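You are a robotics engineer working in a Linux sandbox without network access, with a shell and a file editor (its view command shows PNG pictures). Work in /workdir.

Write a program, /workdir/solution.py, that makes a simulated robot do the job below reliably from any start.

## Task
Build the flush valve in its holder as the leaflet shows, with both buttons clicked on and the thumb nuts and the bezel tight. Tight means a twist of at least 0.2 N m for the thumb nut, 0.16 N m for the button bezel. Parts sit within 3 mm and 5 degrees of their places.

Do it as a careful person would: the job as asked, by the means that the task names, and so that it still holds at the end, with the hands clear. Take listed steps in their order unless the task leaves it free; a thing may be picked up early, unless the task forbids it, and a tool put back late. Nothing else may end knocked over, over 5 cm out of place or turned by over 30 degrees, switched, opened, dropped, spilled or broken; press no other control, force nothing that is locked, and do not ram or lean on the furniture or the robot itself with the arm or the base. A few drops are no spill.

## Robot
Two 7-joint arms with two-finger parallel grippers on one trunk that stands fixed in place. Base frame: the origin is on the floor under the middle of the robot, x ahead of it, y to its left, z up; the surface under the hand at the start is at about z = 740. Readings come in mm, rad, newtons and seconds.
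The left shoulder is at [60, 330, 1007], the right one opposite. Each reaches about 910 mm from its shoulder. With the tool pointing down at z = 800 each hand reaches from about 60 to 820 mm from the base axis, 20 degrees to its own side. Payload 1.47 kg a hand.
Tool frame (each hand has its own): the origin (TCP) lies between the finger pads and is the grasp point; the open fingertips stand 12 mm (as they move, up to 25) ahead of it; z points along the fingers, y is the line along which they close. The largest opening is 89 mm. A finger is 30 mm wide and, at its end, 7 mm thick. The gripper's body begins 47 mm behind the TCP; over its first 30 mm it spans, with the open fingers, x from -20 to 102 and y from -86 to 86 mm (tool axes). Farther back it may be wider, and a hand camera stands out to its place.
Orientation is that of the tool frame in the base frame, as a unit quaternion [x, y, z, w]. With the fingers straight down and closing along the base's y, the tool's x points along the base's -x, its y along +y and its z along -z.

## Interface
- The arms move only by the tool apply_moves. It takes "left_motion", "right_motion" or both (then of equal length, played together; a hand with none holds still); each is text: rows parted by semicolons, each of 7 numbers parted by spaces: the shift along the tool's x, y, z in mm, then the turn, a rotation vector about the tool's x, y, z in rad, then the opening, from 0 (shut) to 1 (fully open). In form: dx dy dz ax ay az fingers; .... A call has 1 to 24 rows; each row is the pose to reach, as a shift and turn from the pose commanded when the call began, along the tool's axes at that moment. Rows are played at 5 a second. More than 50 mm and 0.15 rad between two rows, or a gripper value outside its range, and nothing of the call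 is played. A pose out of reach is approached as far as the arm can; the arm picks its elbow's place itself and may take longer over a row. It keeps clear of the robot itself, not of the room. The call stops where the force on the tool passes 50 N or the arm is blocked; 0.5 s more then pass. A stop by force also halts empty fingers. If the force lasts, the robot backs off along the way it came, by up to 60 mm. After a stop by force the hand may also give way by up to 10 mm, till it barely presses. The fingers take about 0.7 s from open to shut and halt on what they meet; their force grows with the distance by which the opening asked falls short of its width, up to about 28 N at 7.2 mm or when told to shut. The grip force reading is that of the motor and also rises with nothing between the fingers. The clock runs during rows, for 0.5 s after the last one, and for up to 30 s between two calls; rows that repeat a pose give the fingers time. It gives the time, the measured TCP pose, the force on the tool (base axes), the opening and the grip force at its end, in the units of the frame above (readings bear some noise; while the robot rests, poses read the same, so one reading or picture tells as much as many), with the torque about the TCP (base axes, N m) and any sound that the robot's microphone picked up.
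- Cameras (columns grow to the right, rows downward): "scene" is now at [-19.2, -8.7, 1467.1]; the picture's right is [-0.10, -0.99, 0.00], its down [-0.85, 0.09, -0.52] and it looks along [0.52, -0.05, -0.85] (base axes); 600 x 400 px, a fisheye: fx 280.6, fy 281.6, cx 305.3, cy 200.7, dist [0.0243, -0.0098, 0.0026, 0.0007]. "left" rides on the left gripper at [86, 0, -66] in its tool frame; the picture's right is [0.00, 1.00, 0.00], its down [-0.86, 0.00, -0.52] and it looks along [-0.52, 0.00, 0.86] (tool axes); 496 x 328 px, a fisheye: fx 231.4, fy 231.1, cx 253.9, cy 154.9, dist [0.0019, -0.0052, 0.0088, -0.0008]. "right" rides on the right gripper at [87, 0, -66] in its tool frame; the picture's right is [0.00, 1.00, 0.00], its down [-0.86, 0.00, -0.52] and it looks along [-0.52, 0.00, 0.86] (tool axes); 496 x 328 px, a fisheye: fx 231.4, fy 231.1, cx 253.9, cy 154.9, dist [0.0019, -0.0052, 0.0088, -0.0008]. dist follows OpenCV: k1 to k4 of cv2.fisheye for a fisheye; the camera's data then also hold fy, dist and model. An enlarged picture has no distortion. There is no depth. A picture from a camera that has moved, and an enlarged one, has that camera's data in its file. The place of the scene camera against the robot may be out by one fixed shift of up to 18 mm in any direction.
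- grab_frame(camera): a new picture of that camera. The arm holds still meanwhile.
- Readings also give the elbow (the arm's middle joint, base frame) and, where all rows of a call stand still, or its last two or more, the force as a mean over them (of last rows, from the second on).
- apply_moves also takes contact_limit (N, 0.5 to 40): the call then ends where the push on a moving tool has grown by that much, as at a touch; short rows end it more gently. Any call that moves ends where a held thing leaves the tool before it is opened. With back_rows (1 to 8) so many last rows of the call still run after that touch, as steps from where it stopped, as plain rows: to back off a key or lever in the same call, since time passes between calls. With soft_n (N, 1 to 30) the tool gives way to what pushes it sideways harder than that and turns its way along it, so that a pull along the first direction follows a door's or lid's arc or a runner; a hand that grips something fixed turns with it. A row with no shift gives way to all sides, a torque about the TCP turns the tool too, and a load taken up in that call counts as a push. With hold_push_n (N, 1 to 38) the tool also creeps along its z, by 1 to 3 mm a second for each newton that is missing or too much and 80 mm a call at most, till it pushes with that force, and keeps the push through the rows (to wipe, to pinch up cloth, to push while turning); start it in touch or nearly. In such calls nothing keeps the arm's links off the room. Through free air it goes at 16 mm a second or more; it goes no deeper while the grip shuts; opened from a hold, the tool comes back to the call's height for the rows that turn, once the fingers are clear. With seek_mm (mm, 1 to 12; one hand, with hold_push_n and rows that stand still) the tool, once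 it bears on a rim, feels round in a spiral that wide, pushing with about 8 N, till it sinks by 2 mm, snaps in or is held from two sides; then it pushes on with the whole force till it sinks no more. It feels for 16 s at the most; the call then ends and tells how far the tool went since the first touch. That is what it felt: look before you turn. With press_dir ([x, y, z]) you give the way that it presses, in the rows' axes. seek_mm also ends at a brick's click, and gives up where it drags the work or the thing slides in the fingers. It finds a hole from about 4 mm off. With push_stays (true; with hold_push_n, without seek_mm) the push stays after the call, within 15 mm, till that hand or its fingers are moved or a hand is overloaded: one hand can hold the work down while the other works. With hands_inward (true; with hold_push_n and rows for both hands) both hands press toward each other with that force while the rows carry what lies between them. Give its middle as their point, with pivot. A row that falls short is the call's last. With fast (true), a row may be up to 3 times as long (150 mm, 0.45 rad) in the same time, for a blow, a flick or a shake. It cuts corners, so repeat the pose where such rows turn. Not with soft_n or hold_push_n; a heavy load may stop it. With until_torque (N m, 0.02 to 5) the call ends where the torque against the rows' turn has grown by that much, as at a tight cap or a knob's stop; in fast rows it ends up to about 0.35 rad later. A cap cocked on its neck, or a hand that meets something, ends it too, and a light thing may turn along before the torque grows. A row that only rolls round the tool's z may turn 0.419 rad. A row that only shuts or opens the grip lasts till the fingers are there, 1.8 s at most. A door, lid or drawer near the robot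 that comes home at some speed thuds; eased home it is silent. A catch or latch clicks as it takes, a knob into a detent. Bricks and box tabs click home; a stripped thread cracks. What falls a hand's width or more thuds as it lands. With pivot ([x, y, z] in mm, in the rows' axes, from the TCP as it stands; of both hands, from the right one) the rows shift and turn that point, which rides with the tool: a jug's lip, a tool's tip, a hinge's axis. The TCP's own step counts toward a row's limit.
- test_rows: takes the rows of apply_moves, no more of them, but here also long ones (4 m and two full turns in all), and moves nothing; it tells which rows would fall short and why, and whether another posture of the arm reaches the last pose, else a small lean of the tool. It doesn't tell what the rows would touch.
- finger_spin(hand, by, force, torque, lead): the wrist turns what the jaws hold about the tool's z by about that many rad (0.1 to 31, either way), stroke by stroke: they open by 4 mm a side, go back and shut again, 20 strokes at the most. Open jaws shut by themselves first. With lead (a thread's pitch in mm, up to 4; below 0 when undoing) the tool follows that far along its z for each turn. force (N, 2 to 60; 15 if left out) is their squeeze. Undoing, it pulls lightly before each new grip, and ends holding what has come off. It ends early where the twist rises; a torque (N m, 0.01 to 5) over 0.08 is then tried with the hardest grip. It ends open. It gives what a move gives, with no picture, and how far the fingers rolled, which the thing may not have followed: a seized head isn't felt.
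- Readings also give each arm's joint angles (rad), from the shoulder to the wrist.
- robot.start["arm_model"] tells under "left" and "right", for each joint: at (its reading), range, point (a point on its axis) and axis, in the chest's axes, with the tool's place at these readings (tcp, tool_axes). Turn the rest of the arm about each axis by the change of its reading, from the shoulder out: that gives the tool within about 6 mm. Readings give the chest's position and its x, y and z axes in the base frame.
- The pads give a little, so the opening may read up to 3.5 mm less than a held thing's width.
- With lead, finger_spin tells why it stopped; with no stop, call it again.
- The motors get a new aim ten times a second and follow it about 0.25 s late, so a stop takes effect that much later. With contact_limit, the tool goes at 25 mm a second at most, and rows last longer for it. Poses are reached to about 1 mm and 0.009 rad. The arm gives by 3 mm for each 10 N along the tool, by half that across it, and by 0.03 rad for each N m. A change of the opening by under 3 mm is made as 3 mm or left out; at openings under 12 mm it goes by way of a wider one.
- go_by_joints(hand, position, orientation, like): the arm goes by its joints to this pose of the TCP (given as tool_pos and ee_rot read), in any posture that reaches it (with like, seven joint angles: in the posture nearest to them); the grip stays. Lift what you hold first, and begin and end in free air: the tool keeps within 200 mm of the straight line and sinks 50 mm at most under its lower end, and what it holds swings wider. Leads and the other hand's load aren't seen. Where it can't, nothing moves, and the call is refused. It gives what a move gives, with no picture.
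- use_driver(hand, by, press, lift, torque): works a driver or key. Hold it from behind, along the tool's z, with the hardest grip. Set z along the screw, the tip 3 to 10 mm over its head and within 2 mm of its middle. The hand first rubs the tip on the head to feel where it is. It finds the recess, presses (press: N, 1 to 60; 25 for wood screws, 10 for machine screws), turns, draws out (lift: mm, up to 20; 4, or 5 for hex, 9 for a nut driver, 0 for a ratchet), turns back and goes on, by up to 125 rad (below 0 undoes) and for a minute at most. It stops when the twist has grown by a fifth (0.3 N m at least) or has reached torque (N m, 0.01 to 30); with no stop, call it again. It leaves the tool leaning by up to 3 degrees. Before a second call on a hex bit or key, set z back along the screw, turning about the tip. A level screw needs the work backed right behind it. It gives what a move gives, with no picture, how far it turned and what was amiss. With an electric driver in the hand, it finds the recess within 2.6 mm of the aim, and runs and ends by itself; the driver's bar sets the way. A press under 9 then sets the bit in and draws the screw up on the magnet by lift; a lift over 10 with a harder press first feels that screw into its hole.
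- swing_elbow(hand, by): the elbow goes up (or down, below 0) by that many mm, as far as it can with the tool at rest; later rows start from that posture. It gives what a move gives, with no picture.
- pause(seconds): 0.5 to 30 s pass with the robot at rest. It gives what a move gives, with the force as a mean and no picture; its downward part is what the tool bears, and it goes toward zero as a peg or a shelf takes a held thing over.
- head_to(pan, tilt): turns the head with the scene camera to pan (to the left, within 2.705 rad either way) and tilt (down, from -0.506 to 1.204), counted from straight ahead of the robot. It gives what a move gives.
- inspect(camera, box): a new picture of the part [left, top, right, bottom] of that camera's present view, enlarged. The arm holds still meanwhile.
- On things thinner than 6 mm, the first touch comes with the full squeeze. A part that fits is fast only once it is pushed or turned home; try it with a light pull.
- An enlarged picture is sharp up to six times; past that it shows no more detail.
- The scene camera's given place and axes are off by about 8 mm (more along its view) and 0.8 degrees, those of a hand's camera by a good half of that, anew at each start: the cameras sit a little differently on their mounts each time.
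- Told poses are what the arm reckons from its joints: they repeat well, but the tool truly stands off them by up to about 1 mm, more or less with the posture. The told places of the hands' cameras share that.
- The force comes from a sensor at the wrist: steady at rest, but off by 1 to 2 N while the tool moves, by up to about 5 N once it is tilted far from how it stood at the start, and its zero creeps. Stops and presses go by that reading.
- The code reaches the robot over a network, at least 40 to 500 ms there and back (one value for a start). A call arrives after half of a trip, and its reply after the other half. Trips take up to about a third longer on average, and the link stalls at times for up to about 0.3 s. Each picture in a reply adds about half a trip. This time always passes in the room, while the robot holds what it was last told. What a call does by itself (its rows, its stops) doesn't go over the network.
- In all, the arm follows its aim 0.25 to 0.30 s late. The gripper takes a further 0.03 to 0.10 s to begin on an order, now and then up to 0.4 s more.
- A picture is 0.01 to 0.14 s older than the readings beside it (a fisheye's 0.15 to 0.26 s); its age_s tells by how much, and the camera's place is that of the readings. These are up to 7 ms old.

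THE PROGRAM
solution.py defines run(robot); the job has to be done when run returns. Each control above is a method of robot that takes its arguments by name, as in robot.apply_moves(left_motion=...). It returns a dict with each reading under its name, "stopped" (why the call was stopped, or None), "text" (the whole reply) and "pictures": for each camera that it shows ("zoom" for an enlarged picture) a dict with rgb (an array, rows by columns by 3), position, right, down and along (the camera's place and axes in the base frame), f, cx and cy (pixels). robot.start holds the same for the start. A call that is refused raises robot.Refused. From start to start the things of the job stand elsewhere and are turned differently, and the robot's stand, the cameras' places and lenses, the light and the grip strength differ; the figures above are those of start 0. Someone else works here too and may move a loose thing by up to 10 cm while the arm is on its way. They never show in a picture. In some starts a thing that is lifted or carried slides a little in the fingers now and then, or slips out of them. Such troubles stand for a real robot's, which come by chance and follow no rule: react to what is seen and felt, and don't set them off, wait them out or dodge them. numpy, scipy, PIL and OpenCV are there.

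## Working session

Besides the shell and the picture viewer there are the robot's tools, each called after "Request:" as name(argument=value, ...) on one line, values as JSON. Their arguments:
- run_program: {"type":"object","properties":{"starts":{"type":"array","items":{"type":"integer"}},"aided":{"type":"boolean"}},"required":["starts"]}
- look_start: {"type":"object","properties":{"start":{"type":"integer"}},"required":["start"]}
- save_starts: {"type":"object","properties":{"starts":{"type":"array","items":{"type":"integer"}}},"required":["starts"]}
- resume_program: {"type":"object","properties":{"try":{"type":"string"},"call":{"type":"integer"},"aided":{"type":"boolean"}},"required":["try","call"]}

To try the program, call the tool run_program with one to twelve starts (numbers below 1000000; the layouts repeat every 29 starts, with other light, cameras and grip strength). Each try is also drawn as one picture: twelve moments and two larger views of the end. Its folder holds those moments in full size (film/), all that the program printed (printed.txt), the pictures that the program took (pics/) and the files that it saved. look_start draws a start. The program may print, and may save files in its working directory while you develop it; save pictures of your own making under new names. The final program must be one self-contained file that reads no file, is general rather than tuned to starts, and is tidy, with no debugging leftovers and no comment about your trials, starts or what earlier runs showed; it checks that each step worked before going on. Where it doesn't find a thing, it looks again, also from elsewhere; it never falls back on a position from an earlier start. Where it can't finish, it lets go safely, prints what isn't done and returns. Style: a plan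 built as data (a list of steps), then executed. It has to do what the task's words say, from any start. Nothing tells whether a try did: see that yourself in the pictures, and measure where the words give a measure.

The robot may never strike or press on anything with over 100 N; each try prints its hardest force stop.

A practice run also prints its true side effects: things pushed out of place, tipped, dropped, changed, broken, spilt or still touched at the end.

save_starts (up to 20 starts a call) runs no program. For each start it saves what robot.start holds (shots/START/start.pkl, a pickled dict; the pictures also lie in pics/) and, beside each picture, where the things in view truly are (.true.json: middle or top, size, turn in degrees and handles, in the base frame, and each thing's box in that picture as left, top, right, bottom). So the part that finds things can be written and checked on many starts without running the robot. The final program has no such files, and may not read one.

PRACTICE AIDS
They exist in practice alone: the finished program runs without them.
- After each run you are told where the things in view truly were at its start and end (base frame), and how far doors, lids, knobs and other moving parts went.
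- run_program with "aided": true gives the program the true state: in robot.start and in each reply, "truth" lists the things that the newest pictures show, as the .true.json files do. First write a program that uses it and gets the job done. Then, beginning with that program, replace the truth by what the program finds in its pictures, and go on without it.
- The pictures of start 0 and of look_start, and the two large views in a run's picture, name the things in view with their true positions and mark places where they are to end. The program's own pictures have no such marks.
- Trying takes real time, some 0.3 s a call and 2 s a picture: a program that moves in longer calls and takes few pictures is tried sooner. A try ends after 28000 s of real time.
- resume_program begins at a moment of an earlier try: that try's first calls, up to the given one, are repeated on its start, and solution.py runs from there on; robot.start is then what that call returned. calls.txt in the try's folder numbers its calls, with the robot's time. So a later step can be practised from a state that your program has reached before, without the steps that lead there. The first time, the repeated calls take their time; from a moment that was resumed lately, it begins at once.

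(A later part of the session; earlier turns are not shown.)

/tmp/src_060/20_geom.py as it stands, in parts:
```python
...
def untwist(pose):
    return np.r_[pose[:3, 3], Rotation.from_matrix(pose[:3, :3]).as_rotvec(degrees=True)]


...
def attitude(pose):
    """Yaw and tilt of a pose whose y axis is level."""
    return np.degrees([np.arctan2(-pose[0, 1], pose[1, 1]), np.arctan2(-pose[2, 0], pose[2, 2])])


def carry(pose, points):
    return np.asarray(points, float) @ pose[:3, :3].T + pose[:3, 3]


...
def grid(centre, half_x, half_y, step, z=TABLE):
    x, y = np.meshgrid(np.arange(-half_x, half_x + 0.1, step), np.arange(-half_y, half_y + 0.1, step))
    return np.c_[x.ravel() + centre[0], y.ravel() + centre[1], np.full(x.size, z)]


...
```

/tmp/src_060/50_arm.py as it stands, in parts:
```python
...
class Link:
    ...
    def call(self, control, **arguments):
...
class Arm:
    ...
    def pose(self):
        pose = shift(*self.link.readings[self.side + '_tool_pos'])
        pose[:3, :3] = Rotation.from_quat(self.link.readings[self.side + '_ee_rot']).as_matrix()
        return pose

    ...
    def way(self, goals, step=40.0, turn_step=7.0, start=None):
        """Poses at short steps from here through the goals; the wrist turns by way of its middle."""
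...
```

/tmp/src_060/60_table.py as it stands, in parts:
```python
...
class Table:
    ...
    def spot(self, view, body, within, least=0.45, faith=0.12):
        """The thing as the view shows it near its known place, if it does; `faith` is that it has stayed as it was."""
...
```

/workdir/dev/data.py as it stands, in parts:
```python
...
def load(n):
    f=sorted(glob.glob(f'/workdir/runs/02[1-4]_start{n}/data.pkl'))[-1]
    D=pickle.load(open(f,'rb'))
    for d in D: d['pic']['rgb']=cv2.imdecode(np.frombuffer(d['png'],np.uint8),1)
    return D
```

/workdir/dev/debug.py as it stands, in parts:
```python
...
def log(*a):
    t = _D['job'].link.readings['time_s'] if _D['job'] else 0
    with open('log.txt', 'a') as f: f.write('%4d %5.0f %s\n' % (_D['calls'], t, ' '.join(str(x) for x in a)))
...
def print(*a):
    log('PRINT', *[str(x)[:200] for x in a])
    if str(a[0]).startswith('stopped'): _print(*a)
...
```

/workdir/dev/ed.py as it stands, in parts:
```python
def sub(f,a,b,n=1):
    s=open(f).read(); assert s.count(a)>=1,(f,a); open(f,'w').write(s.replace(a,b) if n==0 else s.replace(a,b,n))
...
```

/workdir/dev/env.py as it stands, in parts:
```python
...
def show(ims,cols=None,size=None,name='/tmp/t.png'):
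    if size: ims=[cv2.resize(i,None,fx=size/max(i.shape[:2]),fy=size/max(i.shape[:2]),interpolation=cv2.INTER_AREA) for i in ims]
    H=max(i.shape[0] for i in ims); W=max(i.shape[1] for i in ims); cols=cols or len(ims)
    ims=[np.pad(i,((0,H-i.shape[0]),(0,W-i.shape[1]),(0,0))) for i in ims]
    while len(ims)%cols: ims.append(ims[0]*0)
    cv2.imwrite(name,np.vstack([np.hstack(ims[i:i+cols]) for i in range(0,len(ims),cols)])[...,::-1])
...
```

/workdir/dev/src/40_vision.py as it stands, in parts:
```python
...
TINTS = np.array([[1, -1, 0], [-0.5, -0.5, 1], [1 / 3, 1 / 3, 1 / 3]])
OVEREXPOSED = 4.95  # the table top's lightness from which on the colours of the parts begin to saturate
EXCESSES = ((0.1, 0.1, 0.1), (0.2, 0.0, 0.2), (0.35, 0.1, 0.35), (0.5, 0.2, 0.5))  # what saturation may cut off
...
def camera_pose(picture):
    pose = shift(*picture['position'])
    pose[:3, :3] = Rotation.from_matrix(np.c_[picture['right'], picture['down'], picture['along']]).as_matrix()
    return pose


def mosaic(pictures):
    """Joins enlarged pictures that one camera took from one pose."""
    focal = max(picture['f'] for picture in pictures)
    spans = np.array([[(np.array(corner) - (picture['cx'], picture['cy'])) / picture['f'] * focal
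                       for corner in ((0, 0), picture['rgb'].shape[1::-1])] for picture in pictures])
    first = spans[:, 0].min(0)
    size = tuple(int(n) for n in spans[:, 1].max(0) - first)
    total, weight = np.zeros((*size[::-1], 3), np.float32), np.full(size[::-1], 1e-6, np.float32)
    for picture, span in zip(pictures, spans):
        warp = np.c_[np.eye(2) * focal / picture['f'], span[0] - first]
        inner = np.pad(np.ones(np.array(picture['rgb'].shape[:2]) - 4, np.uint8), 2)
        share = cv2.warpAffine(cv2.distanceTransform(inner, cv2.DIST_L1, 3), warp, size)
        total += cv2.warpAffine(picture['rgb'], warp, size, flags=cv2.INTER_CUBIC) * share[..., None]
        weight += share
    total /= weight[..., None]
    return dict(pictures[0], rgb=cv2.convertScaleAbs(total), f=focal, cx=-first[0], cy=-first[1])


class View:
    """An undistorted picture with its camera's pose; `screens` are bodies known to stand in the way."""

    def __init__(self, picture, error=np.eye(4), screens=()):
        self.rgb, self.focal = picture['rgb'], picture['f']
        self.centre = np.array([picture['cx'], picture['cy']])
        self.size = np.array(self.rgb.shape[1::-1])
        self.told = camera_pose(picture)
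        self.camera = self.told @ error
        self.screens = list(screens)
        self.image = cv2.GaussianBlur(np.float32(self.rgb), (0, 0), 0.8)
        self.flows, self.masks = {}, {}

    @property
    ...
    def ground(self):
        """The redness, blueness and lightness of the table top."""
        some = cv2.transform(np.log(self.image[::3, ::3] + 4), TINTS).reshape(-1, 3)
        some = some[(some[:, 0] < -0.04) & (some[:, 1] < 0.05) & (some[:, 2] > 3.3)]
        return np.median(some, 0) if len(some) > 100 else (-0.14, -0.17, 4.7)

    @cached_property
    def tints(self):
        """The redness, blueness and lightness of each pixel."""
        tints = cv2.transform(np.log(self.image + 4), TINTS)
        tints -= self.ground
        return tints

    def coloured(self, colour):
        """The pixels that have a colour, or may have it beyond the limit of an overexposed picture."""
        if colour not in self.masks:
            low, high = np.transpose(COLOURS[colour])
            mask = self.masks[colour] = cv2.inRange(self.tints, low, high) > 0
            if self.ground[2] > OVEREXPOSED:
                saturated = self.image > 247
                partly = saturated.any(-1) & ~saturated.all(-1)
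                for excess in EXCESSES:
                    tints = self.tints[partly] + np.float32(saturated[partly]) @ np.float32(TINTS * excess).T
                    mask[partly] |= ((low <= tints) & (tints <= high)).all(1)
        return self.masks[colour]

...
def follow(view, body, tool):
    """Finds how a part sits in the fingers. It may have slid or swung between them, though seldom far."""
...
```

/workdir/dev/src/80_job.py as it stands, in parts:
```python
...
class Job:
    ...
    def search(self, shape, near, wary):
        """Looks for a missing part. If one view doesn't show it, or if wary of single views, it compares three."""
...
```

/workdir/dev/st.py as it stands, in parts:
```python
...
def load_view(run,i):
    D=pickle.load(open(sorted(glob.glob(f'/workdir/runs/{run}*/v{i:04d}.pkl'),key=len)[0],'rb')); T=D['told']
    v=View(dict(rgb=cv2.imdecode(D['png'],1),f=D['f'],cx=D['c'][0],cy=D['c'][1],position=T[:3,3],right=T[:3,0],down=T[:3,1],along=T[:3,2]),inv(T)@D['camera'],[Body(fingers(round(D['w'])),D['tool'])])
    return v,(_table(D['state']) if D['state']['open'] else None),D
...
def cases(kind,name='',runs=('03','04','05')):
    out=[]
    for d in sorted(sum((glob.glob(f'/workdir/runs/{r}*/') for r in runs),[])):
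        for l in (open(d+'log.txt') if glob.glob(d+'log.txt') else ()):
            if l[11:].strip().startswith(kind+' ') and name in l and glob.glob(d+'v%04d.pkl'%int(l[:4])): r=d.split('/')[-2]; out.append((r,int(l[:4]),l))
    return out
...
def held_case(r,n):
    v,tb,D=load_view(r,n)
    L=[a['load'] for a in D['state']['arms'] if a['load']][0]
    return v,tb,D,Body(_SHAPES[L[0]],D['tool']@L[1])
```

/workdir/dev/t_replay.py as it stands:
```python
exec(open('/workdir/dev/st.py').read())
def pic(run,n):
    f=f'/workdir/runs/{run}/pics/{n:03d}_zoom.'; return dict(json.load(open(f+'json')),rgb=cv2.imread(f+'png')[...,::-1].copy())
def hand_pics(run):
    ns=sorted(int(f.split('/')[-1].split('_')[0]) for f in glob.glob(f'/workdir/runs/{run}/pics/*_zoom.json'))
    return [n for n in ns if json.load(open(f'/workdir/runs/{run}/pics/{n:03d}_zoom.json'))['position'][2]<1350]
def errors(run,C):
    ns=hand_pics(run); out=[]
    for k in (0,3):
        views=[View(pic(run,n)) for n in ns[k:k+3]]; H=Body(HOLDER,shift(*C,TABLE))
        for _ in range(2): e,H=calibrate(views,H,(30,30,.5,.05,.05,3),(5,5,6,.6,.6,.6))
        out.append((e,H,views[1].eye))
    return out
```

```bash
cd /workdir; cat > /tmp/f.py <<'E'
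exec(open('/workdir/dev/t_replay.py').read())
for e,H,eye in errors('060_start4377',(595,95)): print(untwist(e),H.origin,attitude(H.pose))
def bright(v):
    g=np.exp(5.4-v.ground[2]) if not isinstance(v.ground,tuple) else 2.1
    g=np.clip(g,1.6,2.3); T=v.told
    return View(dict(rgb=np.uint8(np.clip(v.rgb*g,0,255)),f=v.focal,cx=v.centre[0],cy=v.centre[1],position=T[:3,3],right=T[:3,0],down=T[:3,1],along=T[:3,2]),inv(T)@v.camera,v.screens)
def diff(a,b):
    if a is None or b is None: return (99,99) if (a is None)!=(b is None) else (0,0)
    ang=np.degrees(np.arccos(np.clip(a.pose[:3,2]@b.pose[:3,2],-1,1)))
    if a.shape.period: ang=norm(untwist(inv(a.pose)@b.pose)[3:])
    return norm(a.middle-b.middle),ang
run=sys.argv[1]; t0=time.time(); n_=0
for kind in ('refresh','spot'):
  for r,n,l in cases(kind,runs=(run,)):
    v,tb,D=load_view(r,n)
    if tb is None: continue
    m=re.search(kind+r' ([a-z ]+) \[(.*?)\]',l)
    if not m: continue
    p=np.array(m.group(2).split(),float); c=[b for b in tb.loose if b.shape.name==m.group(1)]
    if not c: continue
    b=min(c,key=lambda b:norm(b.origin-p)); w=bright(v)
    a,c=tb.spot(v,b,14),tb.spot(w,b,14); d=diff(a,c); n_+=1
    if d[0]>0.6 or d[1]>2 or (a and c and c.rating<a.rating-0.15): print(kind,n,b.shape.name,np.round(d,1),a and round(a.rating,2),c and round(c.rating,2))
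for r,n,l in cases('held',runs=(run,)):
    v,tb,D,b=held_case(r,n); a,c=follow(v,b,D['tool']),follow(bright(v),b,D['tool']); d=diff(a,c); n_+=1
    if d[0]>0.6 or d[1]>1.5 or c.rating<a.rating-0.15: print('held',n,b.shape.name,np.round(d,1),round(a.rating,2),round(c.rating,2))
print(n_,time.time()-t0)
E
(timeout 500 python /tmp/f.py 059_start2903 > /tmp/f1.txt 2>&1 & timeout 500 python /tmp/f.py 059_start2916 > /tmp/f2.txt 2>&1; wait); cat /tmp/f1.txt /tmp/f2.txt
```

```text
[ 0.96 -1.5  -4.58  0.21  0.13  0.04] [594.25  94.52 739.96] [0.29 0.1 ]
[-1.13  2.31  3.56  0.2  -0.06 -0.01] [594.31  94.04 740.02] [-0.03  0.1 ]
refresh 485 push rod [0.8 0. ] 0.82 0.81
refresh 642 small flush button [ 17.4 128.6] 0.92 0.46
spot 644 small flush button [  8.1 180. ] 1.0 0.56
held 502 push rod [0.7 0.5] 0.94 0.94
held 506 push rod [0.6 0.5] 0.95 0.94
held 535 push rod [2.8 1. ] 0.96 0.95
69 18.671191692352295
[ 0.96 -1.5  -4.58  0.21  0.13  0.04] [594.25  94.52 739.96] [0.29 0.1 ]
[-1.13  2.31  3.56  0.2  -0.06 -0.01] [594.31  94.04 740.02] [-0.03  0.1 ]
refresh 89 overflow tube [0.3 0. ] 0.85 0.6
refresh 158 float collar [0.5 0. ] 0.86 0.71
refresh 230 float collar [0.6 0. ] 0.92 0.49
refresh 345 valve bridge [0.9 0.2] 0.81 0.47
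refresh 492 push rod [0.9 0. ] 0.79 0.59
refresh 564 large flush button [0.3 2.5] 0.74 0.7
refresh 700 small flush button [99 99] 0.79 None
spot 702 small flush button [0.3 0.4] 0.91 0.75
held 106 overflow tube [0.5 0.4] 0.89 0.7
held 110 overflow tube [0.6 0.6] 0.89 0.72
held 400 thumb nut [0.7 0.5] 0.88 0.91
held 545 push rod [0.8 0.4] 0.87 0.91
68 21.010323524475098
```

```bash
cd /workdir; cat > /tmp/g.py <<'E'
src=open('/tmp/f.py').read(); exec(src[:src.index('run=sys.argv')].replace("for e,H,eye in errors","if 0:\n  for e,H,eye in errors"))
ims=[]
for r,n,col in (('059_start2903',642,'chrome'),('059_start2903',644,'chrome'),('059_start2916',700,'chrome'),('059_start2916',345,'white'),('059_start2916',230,'yellow'),('059_start2916',492,'orange')):
    v,tb,D=load_view(r,n); w=bright(v); print(v.ground,w.ground)
    ims+= [[v.rgb,w.rgb,np.uint8(w.coloured(col)[...,None]*np.array([255,0,0])+v.coloured(col)[...,None]*np.array([0,255,0]))]]
show([i[k] for k in range(3) for i in ims],cols=6,size=230)
E
python /tmp/g.py
```

```text
[-0.07 -0.28  4.53] [-0.07 -0.29  5.34]
[-0.06 -0.27  4.46] [-0.06 -0.28  5.27]
[-0.17 -0.08  4.89] [-0.17 -0.08  5.38]
[-0.16 -0.08  4.8 ] [-0.16 -0.08  5.38]
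[-0.16 -0.08  4.81] [-0.15 -0.08  5.38]
[-0.16 -0.08  4.84] [-0.16 -0.09  5.38]
```

View /tmp/t.png

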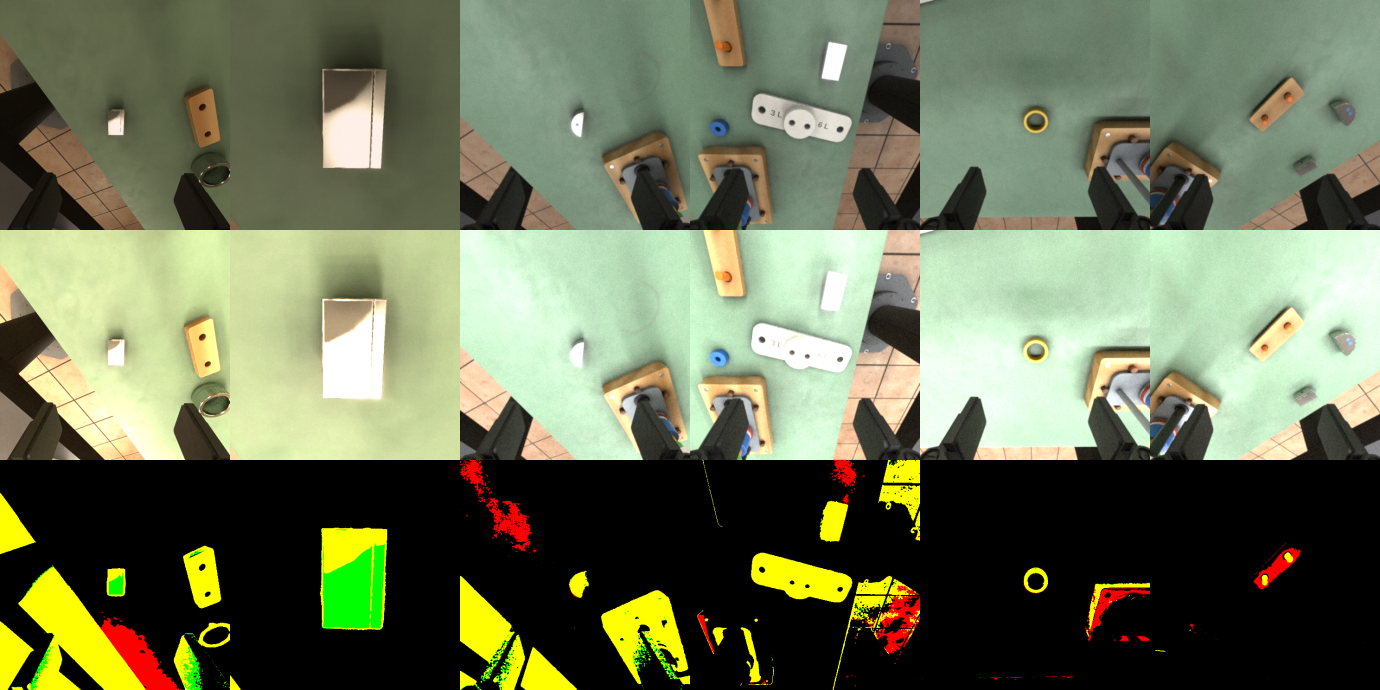

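```bash
cd /workdir; cat > /tmp/h.py <<'E'
exec(open('/workdir/dev/t_replay.py').read())
print([round(View(pic('060_start4377',n)).grain,2) for n in hand_pics('060_start4377')[:6]])
seen={}; 
for d in sorted(glob.glob('/workdir/runs/0[3-6]*/')):
    run=d.split('/')[-2]; s=run.split('start')[1]
    if s in seen: continue
    ns=sorted(int(f.split('/')[-1].split('_')[0]) for f in glob.glob(d+'pics/*_zoom.json'))
    if len(ns)<12: continue
    hp=[n for n in ns[:40] if json.load(open(d+f'pics/{n:03d}_zoom.json'))['position'][2]<1350]
    if len(hp)<6: continue
    try: vs=[View(pic(run,n)) for n in (ns[1],hp[1],hp[4])]
    except Exception as e: continue
    seen[s]=[(*v.ground,v.grain,v.coloured('table').mean()) for v in vs]
A=np.array(list(seen.values())); print(A.shape)
for c,name in ((slice(0,1),'scene'),(slice(1,3),'hands')):
    B=A[:,c].reshape(-1,5)
    for k,q in enumerate(('red','blue','light','grain','share')):
        s=np.sort(B[:,k]); print(name,q,s[:6],s[-6:],'mean %.3f sd %.3f'%(s.mean(),s.std()))
E
python /tmp/h.py
```

```text
[1.07, 1.16, 1.1, 1.01, 0.88, 1.1]
(108, 3, 5)
scene red [-0.38 -0.25 -0.24 -0.24 -0.23 -0.23] [-0.1  -0.09 -0.09 -0.09 -0.09 -0.08] mean -0.165 sd 0.043
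scene blue [-0.29 -0.29 -0.29 -0.28 -0.27 -0.27] [-0.08 -0.07 -0.06 -0.05 -0.05  0.04] mean -0.175 sd 0.057
scene light [4.55 4.57 4.57 4.59 4.59 4.59] [4.86 4.86 4.88 4.9  4.9  5.11] mean 4.728 sd 0.083
scene grain [0.6 0.6 0.6 0.6 0.6 0.6] [1.41 1.43 1.46 1.48 1.56 1.59] mean 0.902 sd 0.270
scene share [0.22 0.22 0.23 0.23 0.23 0.24] [0.43 0.43 0.43 0.44 0.58 0.58] mean 0.324 sd 0.064
hands red [-0.33 -0.28 -0.22 -0.22 -0.21 -0.21] [-0.07 -0.06 -0.06 -0.06 -0.06 -0.05] mean -0.141 sd 0.036
hands blue [-0.29 -0.29 -0.28 -0.28 -0.26 -0.26] [-0.06 -0.06 -0.05 -0.05 -0.    0.02] mean -0.163 sd 0.052
hands light [4.4  4.4  4.42 4.43 4.43 4.44] [4.86 4.86 4.89 4.89 5.02 5.39] mean 4.658 sd 0.115
hands grain [0.61 0.65 0.69 0.69 0.7  0.7 ] [1.69 1.7  1.72 1.75 1.75 1.8 ] mean 1.097 sd 0.293
hands share [0.53 0.53 0.54 0.55 0.56 0.56] [0.67 0.67 0.68 0.68 0.68 0.69] mean 0.613 sd 0.025
```

```bash
cd /workdir; grep -n "View(\|inspect\|mosaic(\|\.picture(\|zoom" dev/src/*.py dev/debug.py | grep -v "^dev/src/40"; sed -n 1,75p dev/src/50_arm.py; ls runs/060_start4377/pics | head -8; cat runs/060_start4377/pics/000_left.json; python - <<'E'
import cv2,numpy as np
ims=[]
for d in ('runs/060_start4377','shots/5003','shots/5011'):
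    ims.append(np.hstack([cv2.resize(cv2.imread(f'/workdir/{d}/pics/000_{c}.png'),(420,280)) for c in ('scene','left','right')]))
cv2.imwrite('/tmp/t.png',np.vstack(ims))
E
```

```text
dev/src/50_arm.py:259:        picture = self.link.call('inspect', camera=self.side, box=np.r_[first, last].tolist())['pictures']['zoom']
dev/src/50_arm.py:260:        return View(picture, self.camera_error, [Body(fingers(round(self.opening)), self.pose)])
dev/src/80_job.py:59:        tiles = [self.link.call('inspect', camera='scene', box=[u, v, u + 144, v + 116])['pictures']['zoom']
dev/src/80_job.py:61:        return View(mosaic(tiles), self.head_error)


# ---------------------------------------------------------------- the arms

WIDEST = 88.7
SPARE = 6.0
DOWN = turn(x=180)
AT_EASE = (0.1, -0.8, -0.2, 2.3, -0.1, 1.6, 0.2)  # joint angles (rad) with the elbow up and the wrist bent down


def tool_pose(point, heading, tilt=0.0):
    """The hand's camera is on the side of the heading; with a tilt, the fingers point that way too."""
    return shift(*point) @ turn(z=heading) @ turn(y=-tilt) @ DOWN


def heading_of(pose):
    _, _, z, w = Rotation.from_matrix((pose @ DOWN)[:3, :3]).as_quat()
    return 2 * np.degrees(np.arctan2(z, w))


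def tilt_of(pose):
    return np.degrees(np.arctan2(pose[2, 0], -pose[2, 2]))


class Link:
    """Calls the robot, and keeps its newest readings and what it has heard."""

    def __init__(self, robot):
        self.robot, self.readings, self.sounds = robot, robot.start, []

    def call(self, control, **arguments):
        try:
            reply = getattr(self.robot, control)(**arguments)
        except self.robot.Refused as refusal:
            raise Trouble(f'{control} was refused: {refusal}') from refusal
        if 'left_tool_pos' in reply:
            self.readings = reply
        self.sounds += [line for line in reply['text'].splitlines() if line.startswith('heard')]
        return reply


class Arm:
    def __init__(self, link, side):
        self.link, self.side, self.sign = link, side, 1 if side == 'left' else -1
        self.shoulder = np.array([60.0, 330.0 * self.sign, 1007.0])
        self.lens, self.model = link.readings['pictures'][side], link.readings['arm_model'][side]
        self.mount = inv(self.pose) @ camera_pose(self.lens)
        self.camera_error = np.eye(4)
        self.aim = self.pose  # the pose that the motors were told last
        self.asked = WIDEST
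        self.load = None    # the part in the fingers, as a body in the tool's frame
        self.gripped = 0.0  # its width between them
        home = np.array([300.0, 400.0 * self.sign, 1100.0])
        self.home = tool_pose(home, self.bearing(home))

    @property
    def pose(self):
        pose = shift(*self.link.readings[self.side + '_tool_pos'])
        pose[:3, :3] = Rotation.from_quat(self.link.readings[self.side + '_ee_rot']).as_matrix()
        return pose

    @property
    def opening(self):
        return self.link.readings[self.side + '_grip_width']

    @property
    def downward(self):
        """The way down, in the tool's axes."""
        return (-self.pose[2, :3]).tolist()

    @property
    def held(self):
        return self.load.moved(self.pose @ self.load.pose)

    @property
000_left.json
000_left.png
000_right.json
000_right.png
000_scene.json
000_scene.png
010_zoom.json
010_zoom.png
{"position": [266.4, 170.3, 1183.7], "right": [0.0004, 1.0, -0.0005], "down": [0.8565, -0.0001, 0.5162], "along": [0.5162, -0.0007, -0.8565], "f": 231.4, "cx": 253.9, "cy": 154.9, "fy": 231.1, "dist": [0.0019, -0.0052, 0.0088, -0.0008], "model": "fisheye", "age_s": 0.192}
```

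View /tmp/t.png

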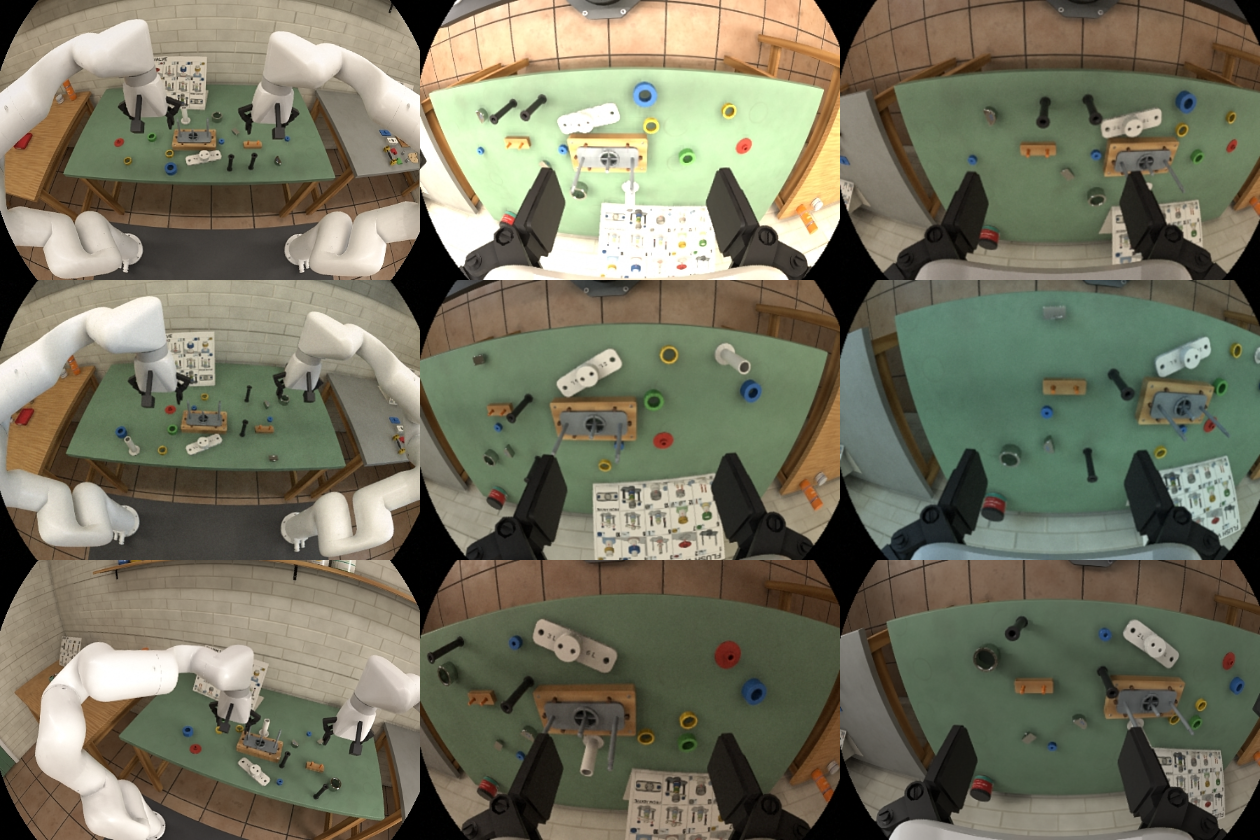

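```bash
cd /workdir; cat > /tmp/e.py <<'E'
exec(open('/workdir/dev/ed.py').read())
sub(V,'''def mosaic(pictures):
''','''def tints_of(colours):
    """The redness, blueness and lightness of each pixel."""
    return cv2.transform(np.log(colours + np.float32(4)), TINTS)


def table_tints(picture):
    """The tints that the table top has for a camera, going by a whole fisheye picture that shows the work."""
    seen = carry(inv(camera_pose(picture)), grid((570, 0), 100, 400, 10))
    aside = norm(seen[:, :2], axis=1, keepdims=True) + 1e-6
    pixels = (picture['cx'], picture['cy']) + picture['f'] * np.arctan2(aside, seen[:, 2:]) * seen[:, :2] / aside
    column, row = np.clip(pixels, 0, np.array(picture['rgb'].shape[1::-1]) - 1).astype(int).T
    some = tints_of(cv2.blur(picture['rgb'], (3, 3)))[row, column]
    for reach in (9, 0.15, 0.08):
        some = some[norm((some - np.median(some, 0)) * [1, 1, 0.2], axis=1) < reach]
    return np.median(some, 0)


def mosaic(pictures):
''')
sub(V,'''    """An undistorted picture with its camera's pose; `screens` are bodies known to stand in the way."""

    def __init__(self, picture, error=np.eye(4), screens=()):
        self.rgb, self.focal = picture['rgb'], picture['f']
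''','''    """An undistorted picture with its camera's pose; `screens` are bodies known to stand in the way."""

    def __init__(self, picture, error=np.eye(4), screens=()):
        self.rgb, self.focal, self.usual = picture['rgb'], picture['f'], picture['table']
''')
sub(V,'''        """The redness, blueness and lightness of the table top."""
        some = cv2.transform(np.log(self.image[::3, ::3] + 4), TINTS).reshape(-1, 3)
        some = some[(some[:, 0] < -0.04) & (some[:, 1] < 0.05) & (some[:, 2] > 3.3)]
        return np.median(some, 0) if len(some) > 100 else (-0.14, -0.17, 4.7)
''','''        """The tints of the table top in this picture."""
        some = tints_of(self.image[::3, ::3]).reshape(-1, 3) - self.usual
        some = some[(some[:, 0] < 0.1) & (some[:, 1] < 0.21) & (some[:, 2] > -1.35)]
        return self.usual + (np.median(some, 0) if len(some) > 100 else 0)
''')
sub(V,'''        """The redness, blueness and lightness of each pixel."""
        tints = cv2.transform(np.log(self.image + 4), TINTS)
        tints -= self.ground
''','''        """The tints of each pixel against the table top."""
        tints = tints_of(self.image)
        tints -= self.ground
''')
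sub(V,'''            mask = self.masks[colour] = cv2.inRange(self.tints, low, high) > 0
            if self.ground[2] > OVEREXPOSED:
                saturated = self.image > 247
''','''            mask = self.masks[colour] = cv2.inRange(self.tints, low, high) > 0
            if colour in ('white', 'chrome'):
                mask |= cv2.inRange(self.image, (SATURATED,) * 3, (256,) * 3) > 0
            if self.ground[2] > OVEREXPOSED:
                saturated = self.image >= SATURATED
''')
sub(V,"OVEREXPOSED = 4.95","SATURATED = 247\nOVEREXPOSED = 4.95")
sub(A,'''        self.robot, self.readings, self.sounds = robot, robot.start, []
''','''        self.robot, self.readings, self.sounds = robot, robot.start, []
        self.tables = {camera: table_tints(robot.start['pictures'][camera]) for camera in ('scene', 'left', 'right')}
''')
sub(A,'''        return reply


class Arm:''','''        return reply

    def enlarge(self, camera, box):
        return dict(self.call('inspect', camera=camera, box=box)['pictures']['zoom'], table=self.tables[camera])


class Arm:''')
sub(A,"self.link.call('inspect', camera=self.side, box=np.r_[first, last].tolist())['pictures']['zoom']","self.link.enlarge(self.side, np.r_[first, last].tolist())")
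E
python /tmp/e.py; sed -n 50,64p dev/src/80_job.py; grep -n "^def box\|^def grid" -A4 dev/src/*.py; grep -n "Link\|pictures" dev/debug.py dev/src/*.py
```

```text
            if arm.strain > 0.55 and arm.pose[2, 3] > TABLE + 300:
                arm.untangle()

    def overview(self):
        """A sharp picture of the whole table from the head."""
        for arm in self.arms:
            self.park(arm)
        self.link.call('head_to', pan=0.0, tilt=0.92)
        self.link.call('pause', seconds=0.5)
        tiles = [self.link.call('inspect', camera='scene', box=[u, v, u + 144, v + 116])['pictures']['zoom']
                 for u in (100, 233, 366) for v in (90, 195)]
        return View(mosaic(tiles), self.head_error)

    def bring_camera(self, point, height=985.0, arms=None, winding=0):
        """Takes the handiest arm to where its camera sees a point; gives that arm."""
dev/src/20_geom.py:50:def grid(centre, half_x, half_y, step, z=TABLE):
dev/src/20_geom.py-51-    x, y = np.meshgrid(np.arange(-half_x, half_x + 0.1, step), np.arange(-half_y, half_y + 0.1, step))
dev/src/20_geom.py-52-    return np.c_[x.ravel() + centre[0], y.ravel() + centre[1], np.full(x.size, z)]
dev/src/20_geom.py-53-
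dev/src/20_geom.py-54-
--
dev/src/20_geom.py:80:def box(x0, x1, y0, y1):
dev/src/20_geom.py-81-    x0, x1, y0, y1 = min(x0, x1), max(x0, x1), min(y0, y1), max(y0, y1)
dev/src/20_geom.py-82-    return np.array([[x0, y0], [x1, y0], [x1, y1], [x0, y1]], float)
dev/src/20_geom.py-83-
dev/src/20_geom.py-84-
dev/debug.py:30:@_wrap(Link, 'call')
dev/debug.py:140:        robot.start['arm_model'] = S['model']; robot.start['pictures'] = {k: dict(a['lens'], rgb=np.zeros(a['lens']['rgb'])) for k, a in zip(('left', 'right'), S['arms'])}
dev/src/10_head.py:4:pictures, to measure how a part sits in the fingers, and to choose grips that touch nothing else.
dev/src/40_vision.py:50:def mosaic(pictures):
dev/src/40_vision.py:51:    """Joins enlarged pictures that one camera took from one pose."""
dev/src/40_vision.py:52:    focal = max(picture['f'] for picture in pictures)
dev/src/40_vision.py:54:                       for corner in ((0, 0), picture['rgb'].shape[1::-1])] for picture in pictures])
dev/src/40_vision.py:58:    for picture, span in zip(pictures, spans):
dev/src/40_vision.py:65:    return dict(pictures[0], rgb=cv2.convertScaleAbs(total), f=focal, cx=-first[0], cy=-first[1])
dev/src/50_arm.py:25:class Link:
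dev/src/50_arm.py:30:        self.tables = {camera: table_tints(robot.start['pictures'][camera]) for camera in ('scene', 'left', 'right')}
dev/src/50_arm.py:43:        return dict(self.call('inspect', camera=camera, box=box)['pictures']['zoom'], table=self.tables[camera])
dev/src/50_arm.py:50:        self.lens, self.model = link.readings['pictures'][side], link.readings['arm_model'][side]
dev/src/80_job.py:12:        self.link = Link(robot)
dev/src/80_job.py:59:        tiles = [self.link.call('inspect', camera='scene', box=[u, v, u + 144, v + 116])['pictures']['zoom']
```

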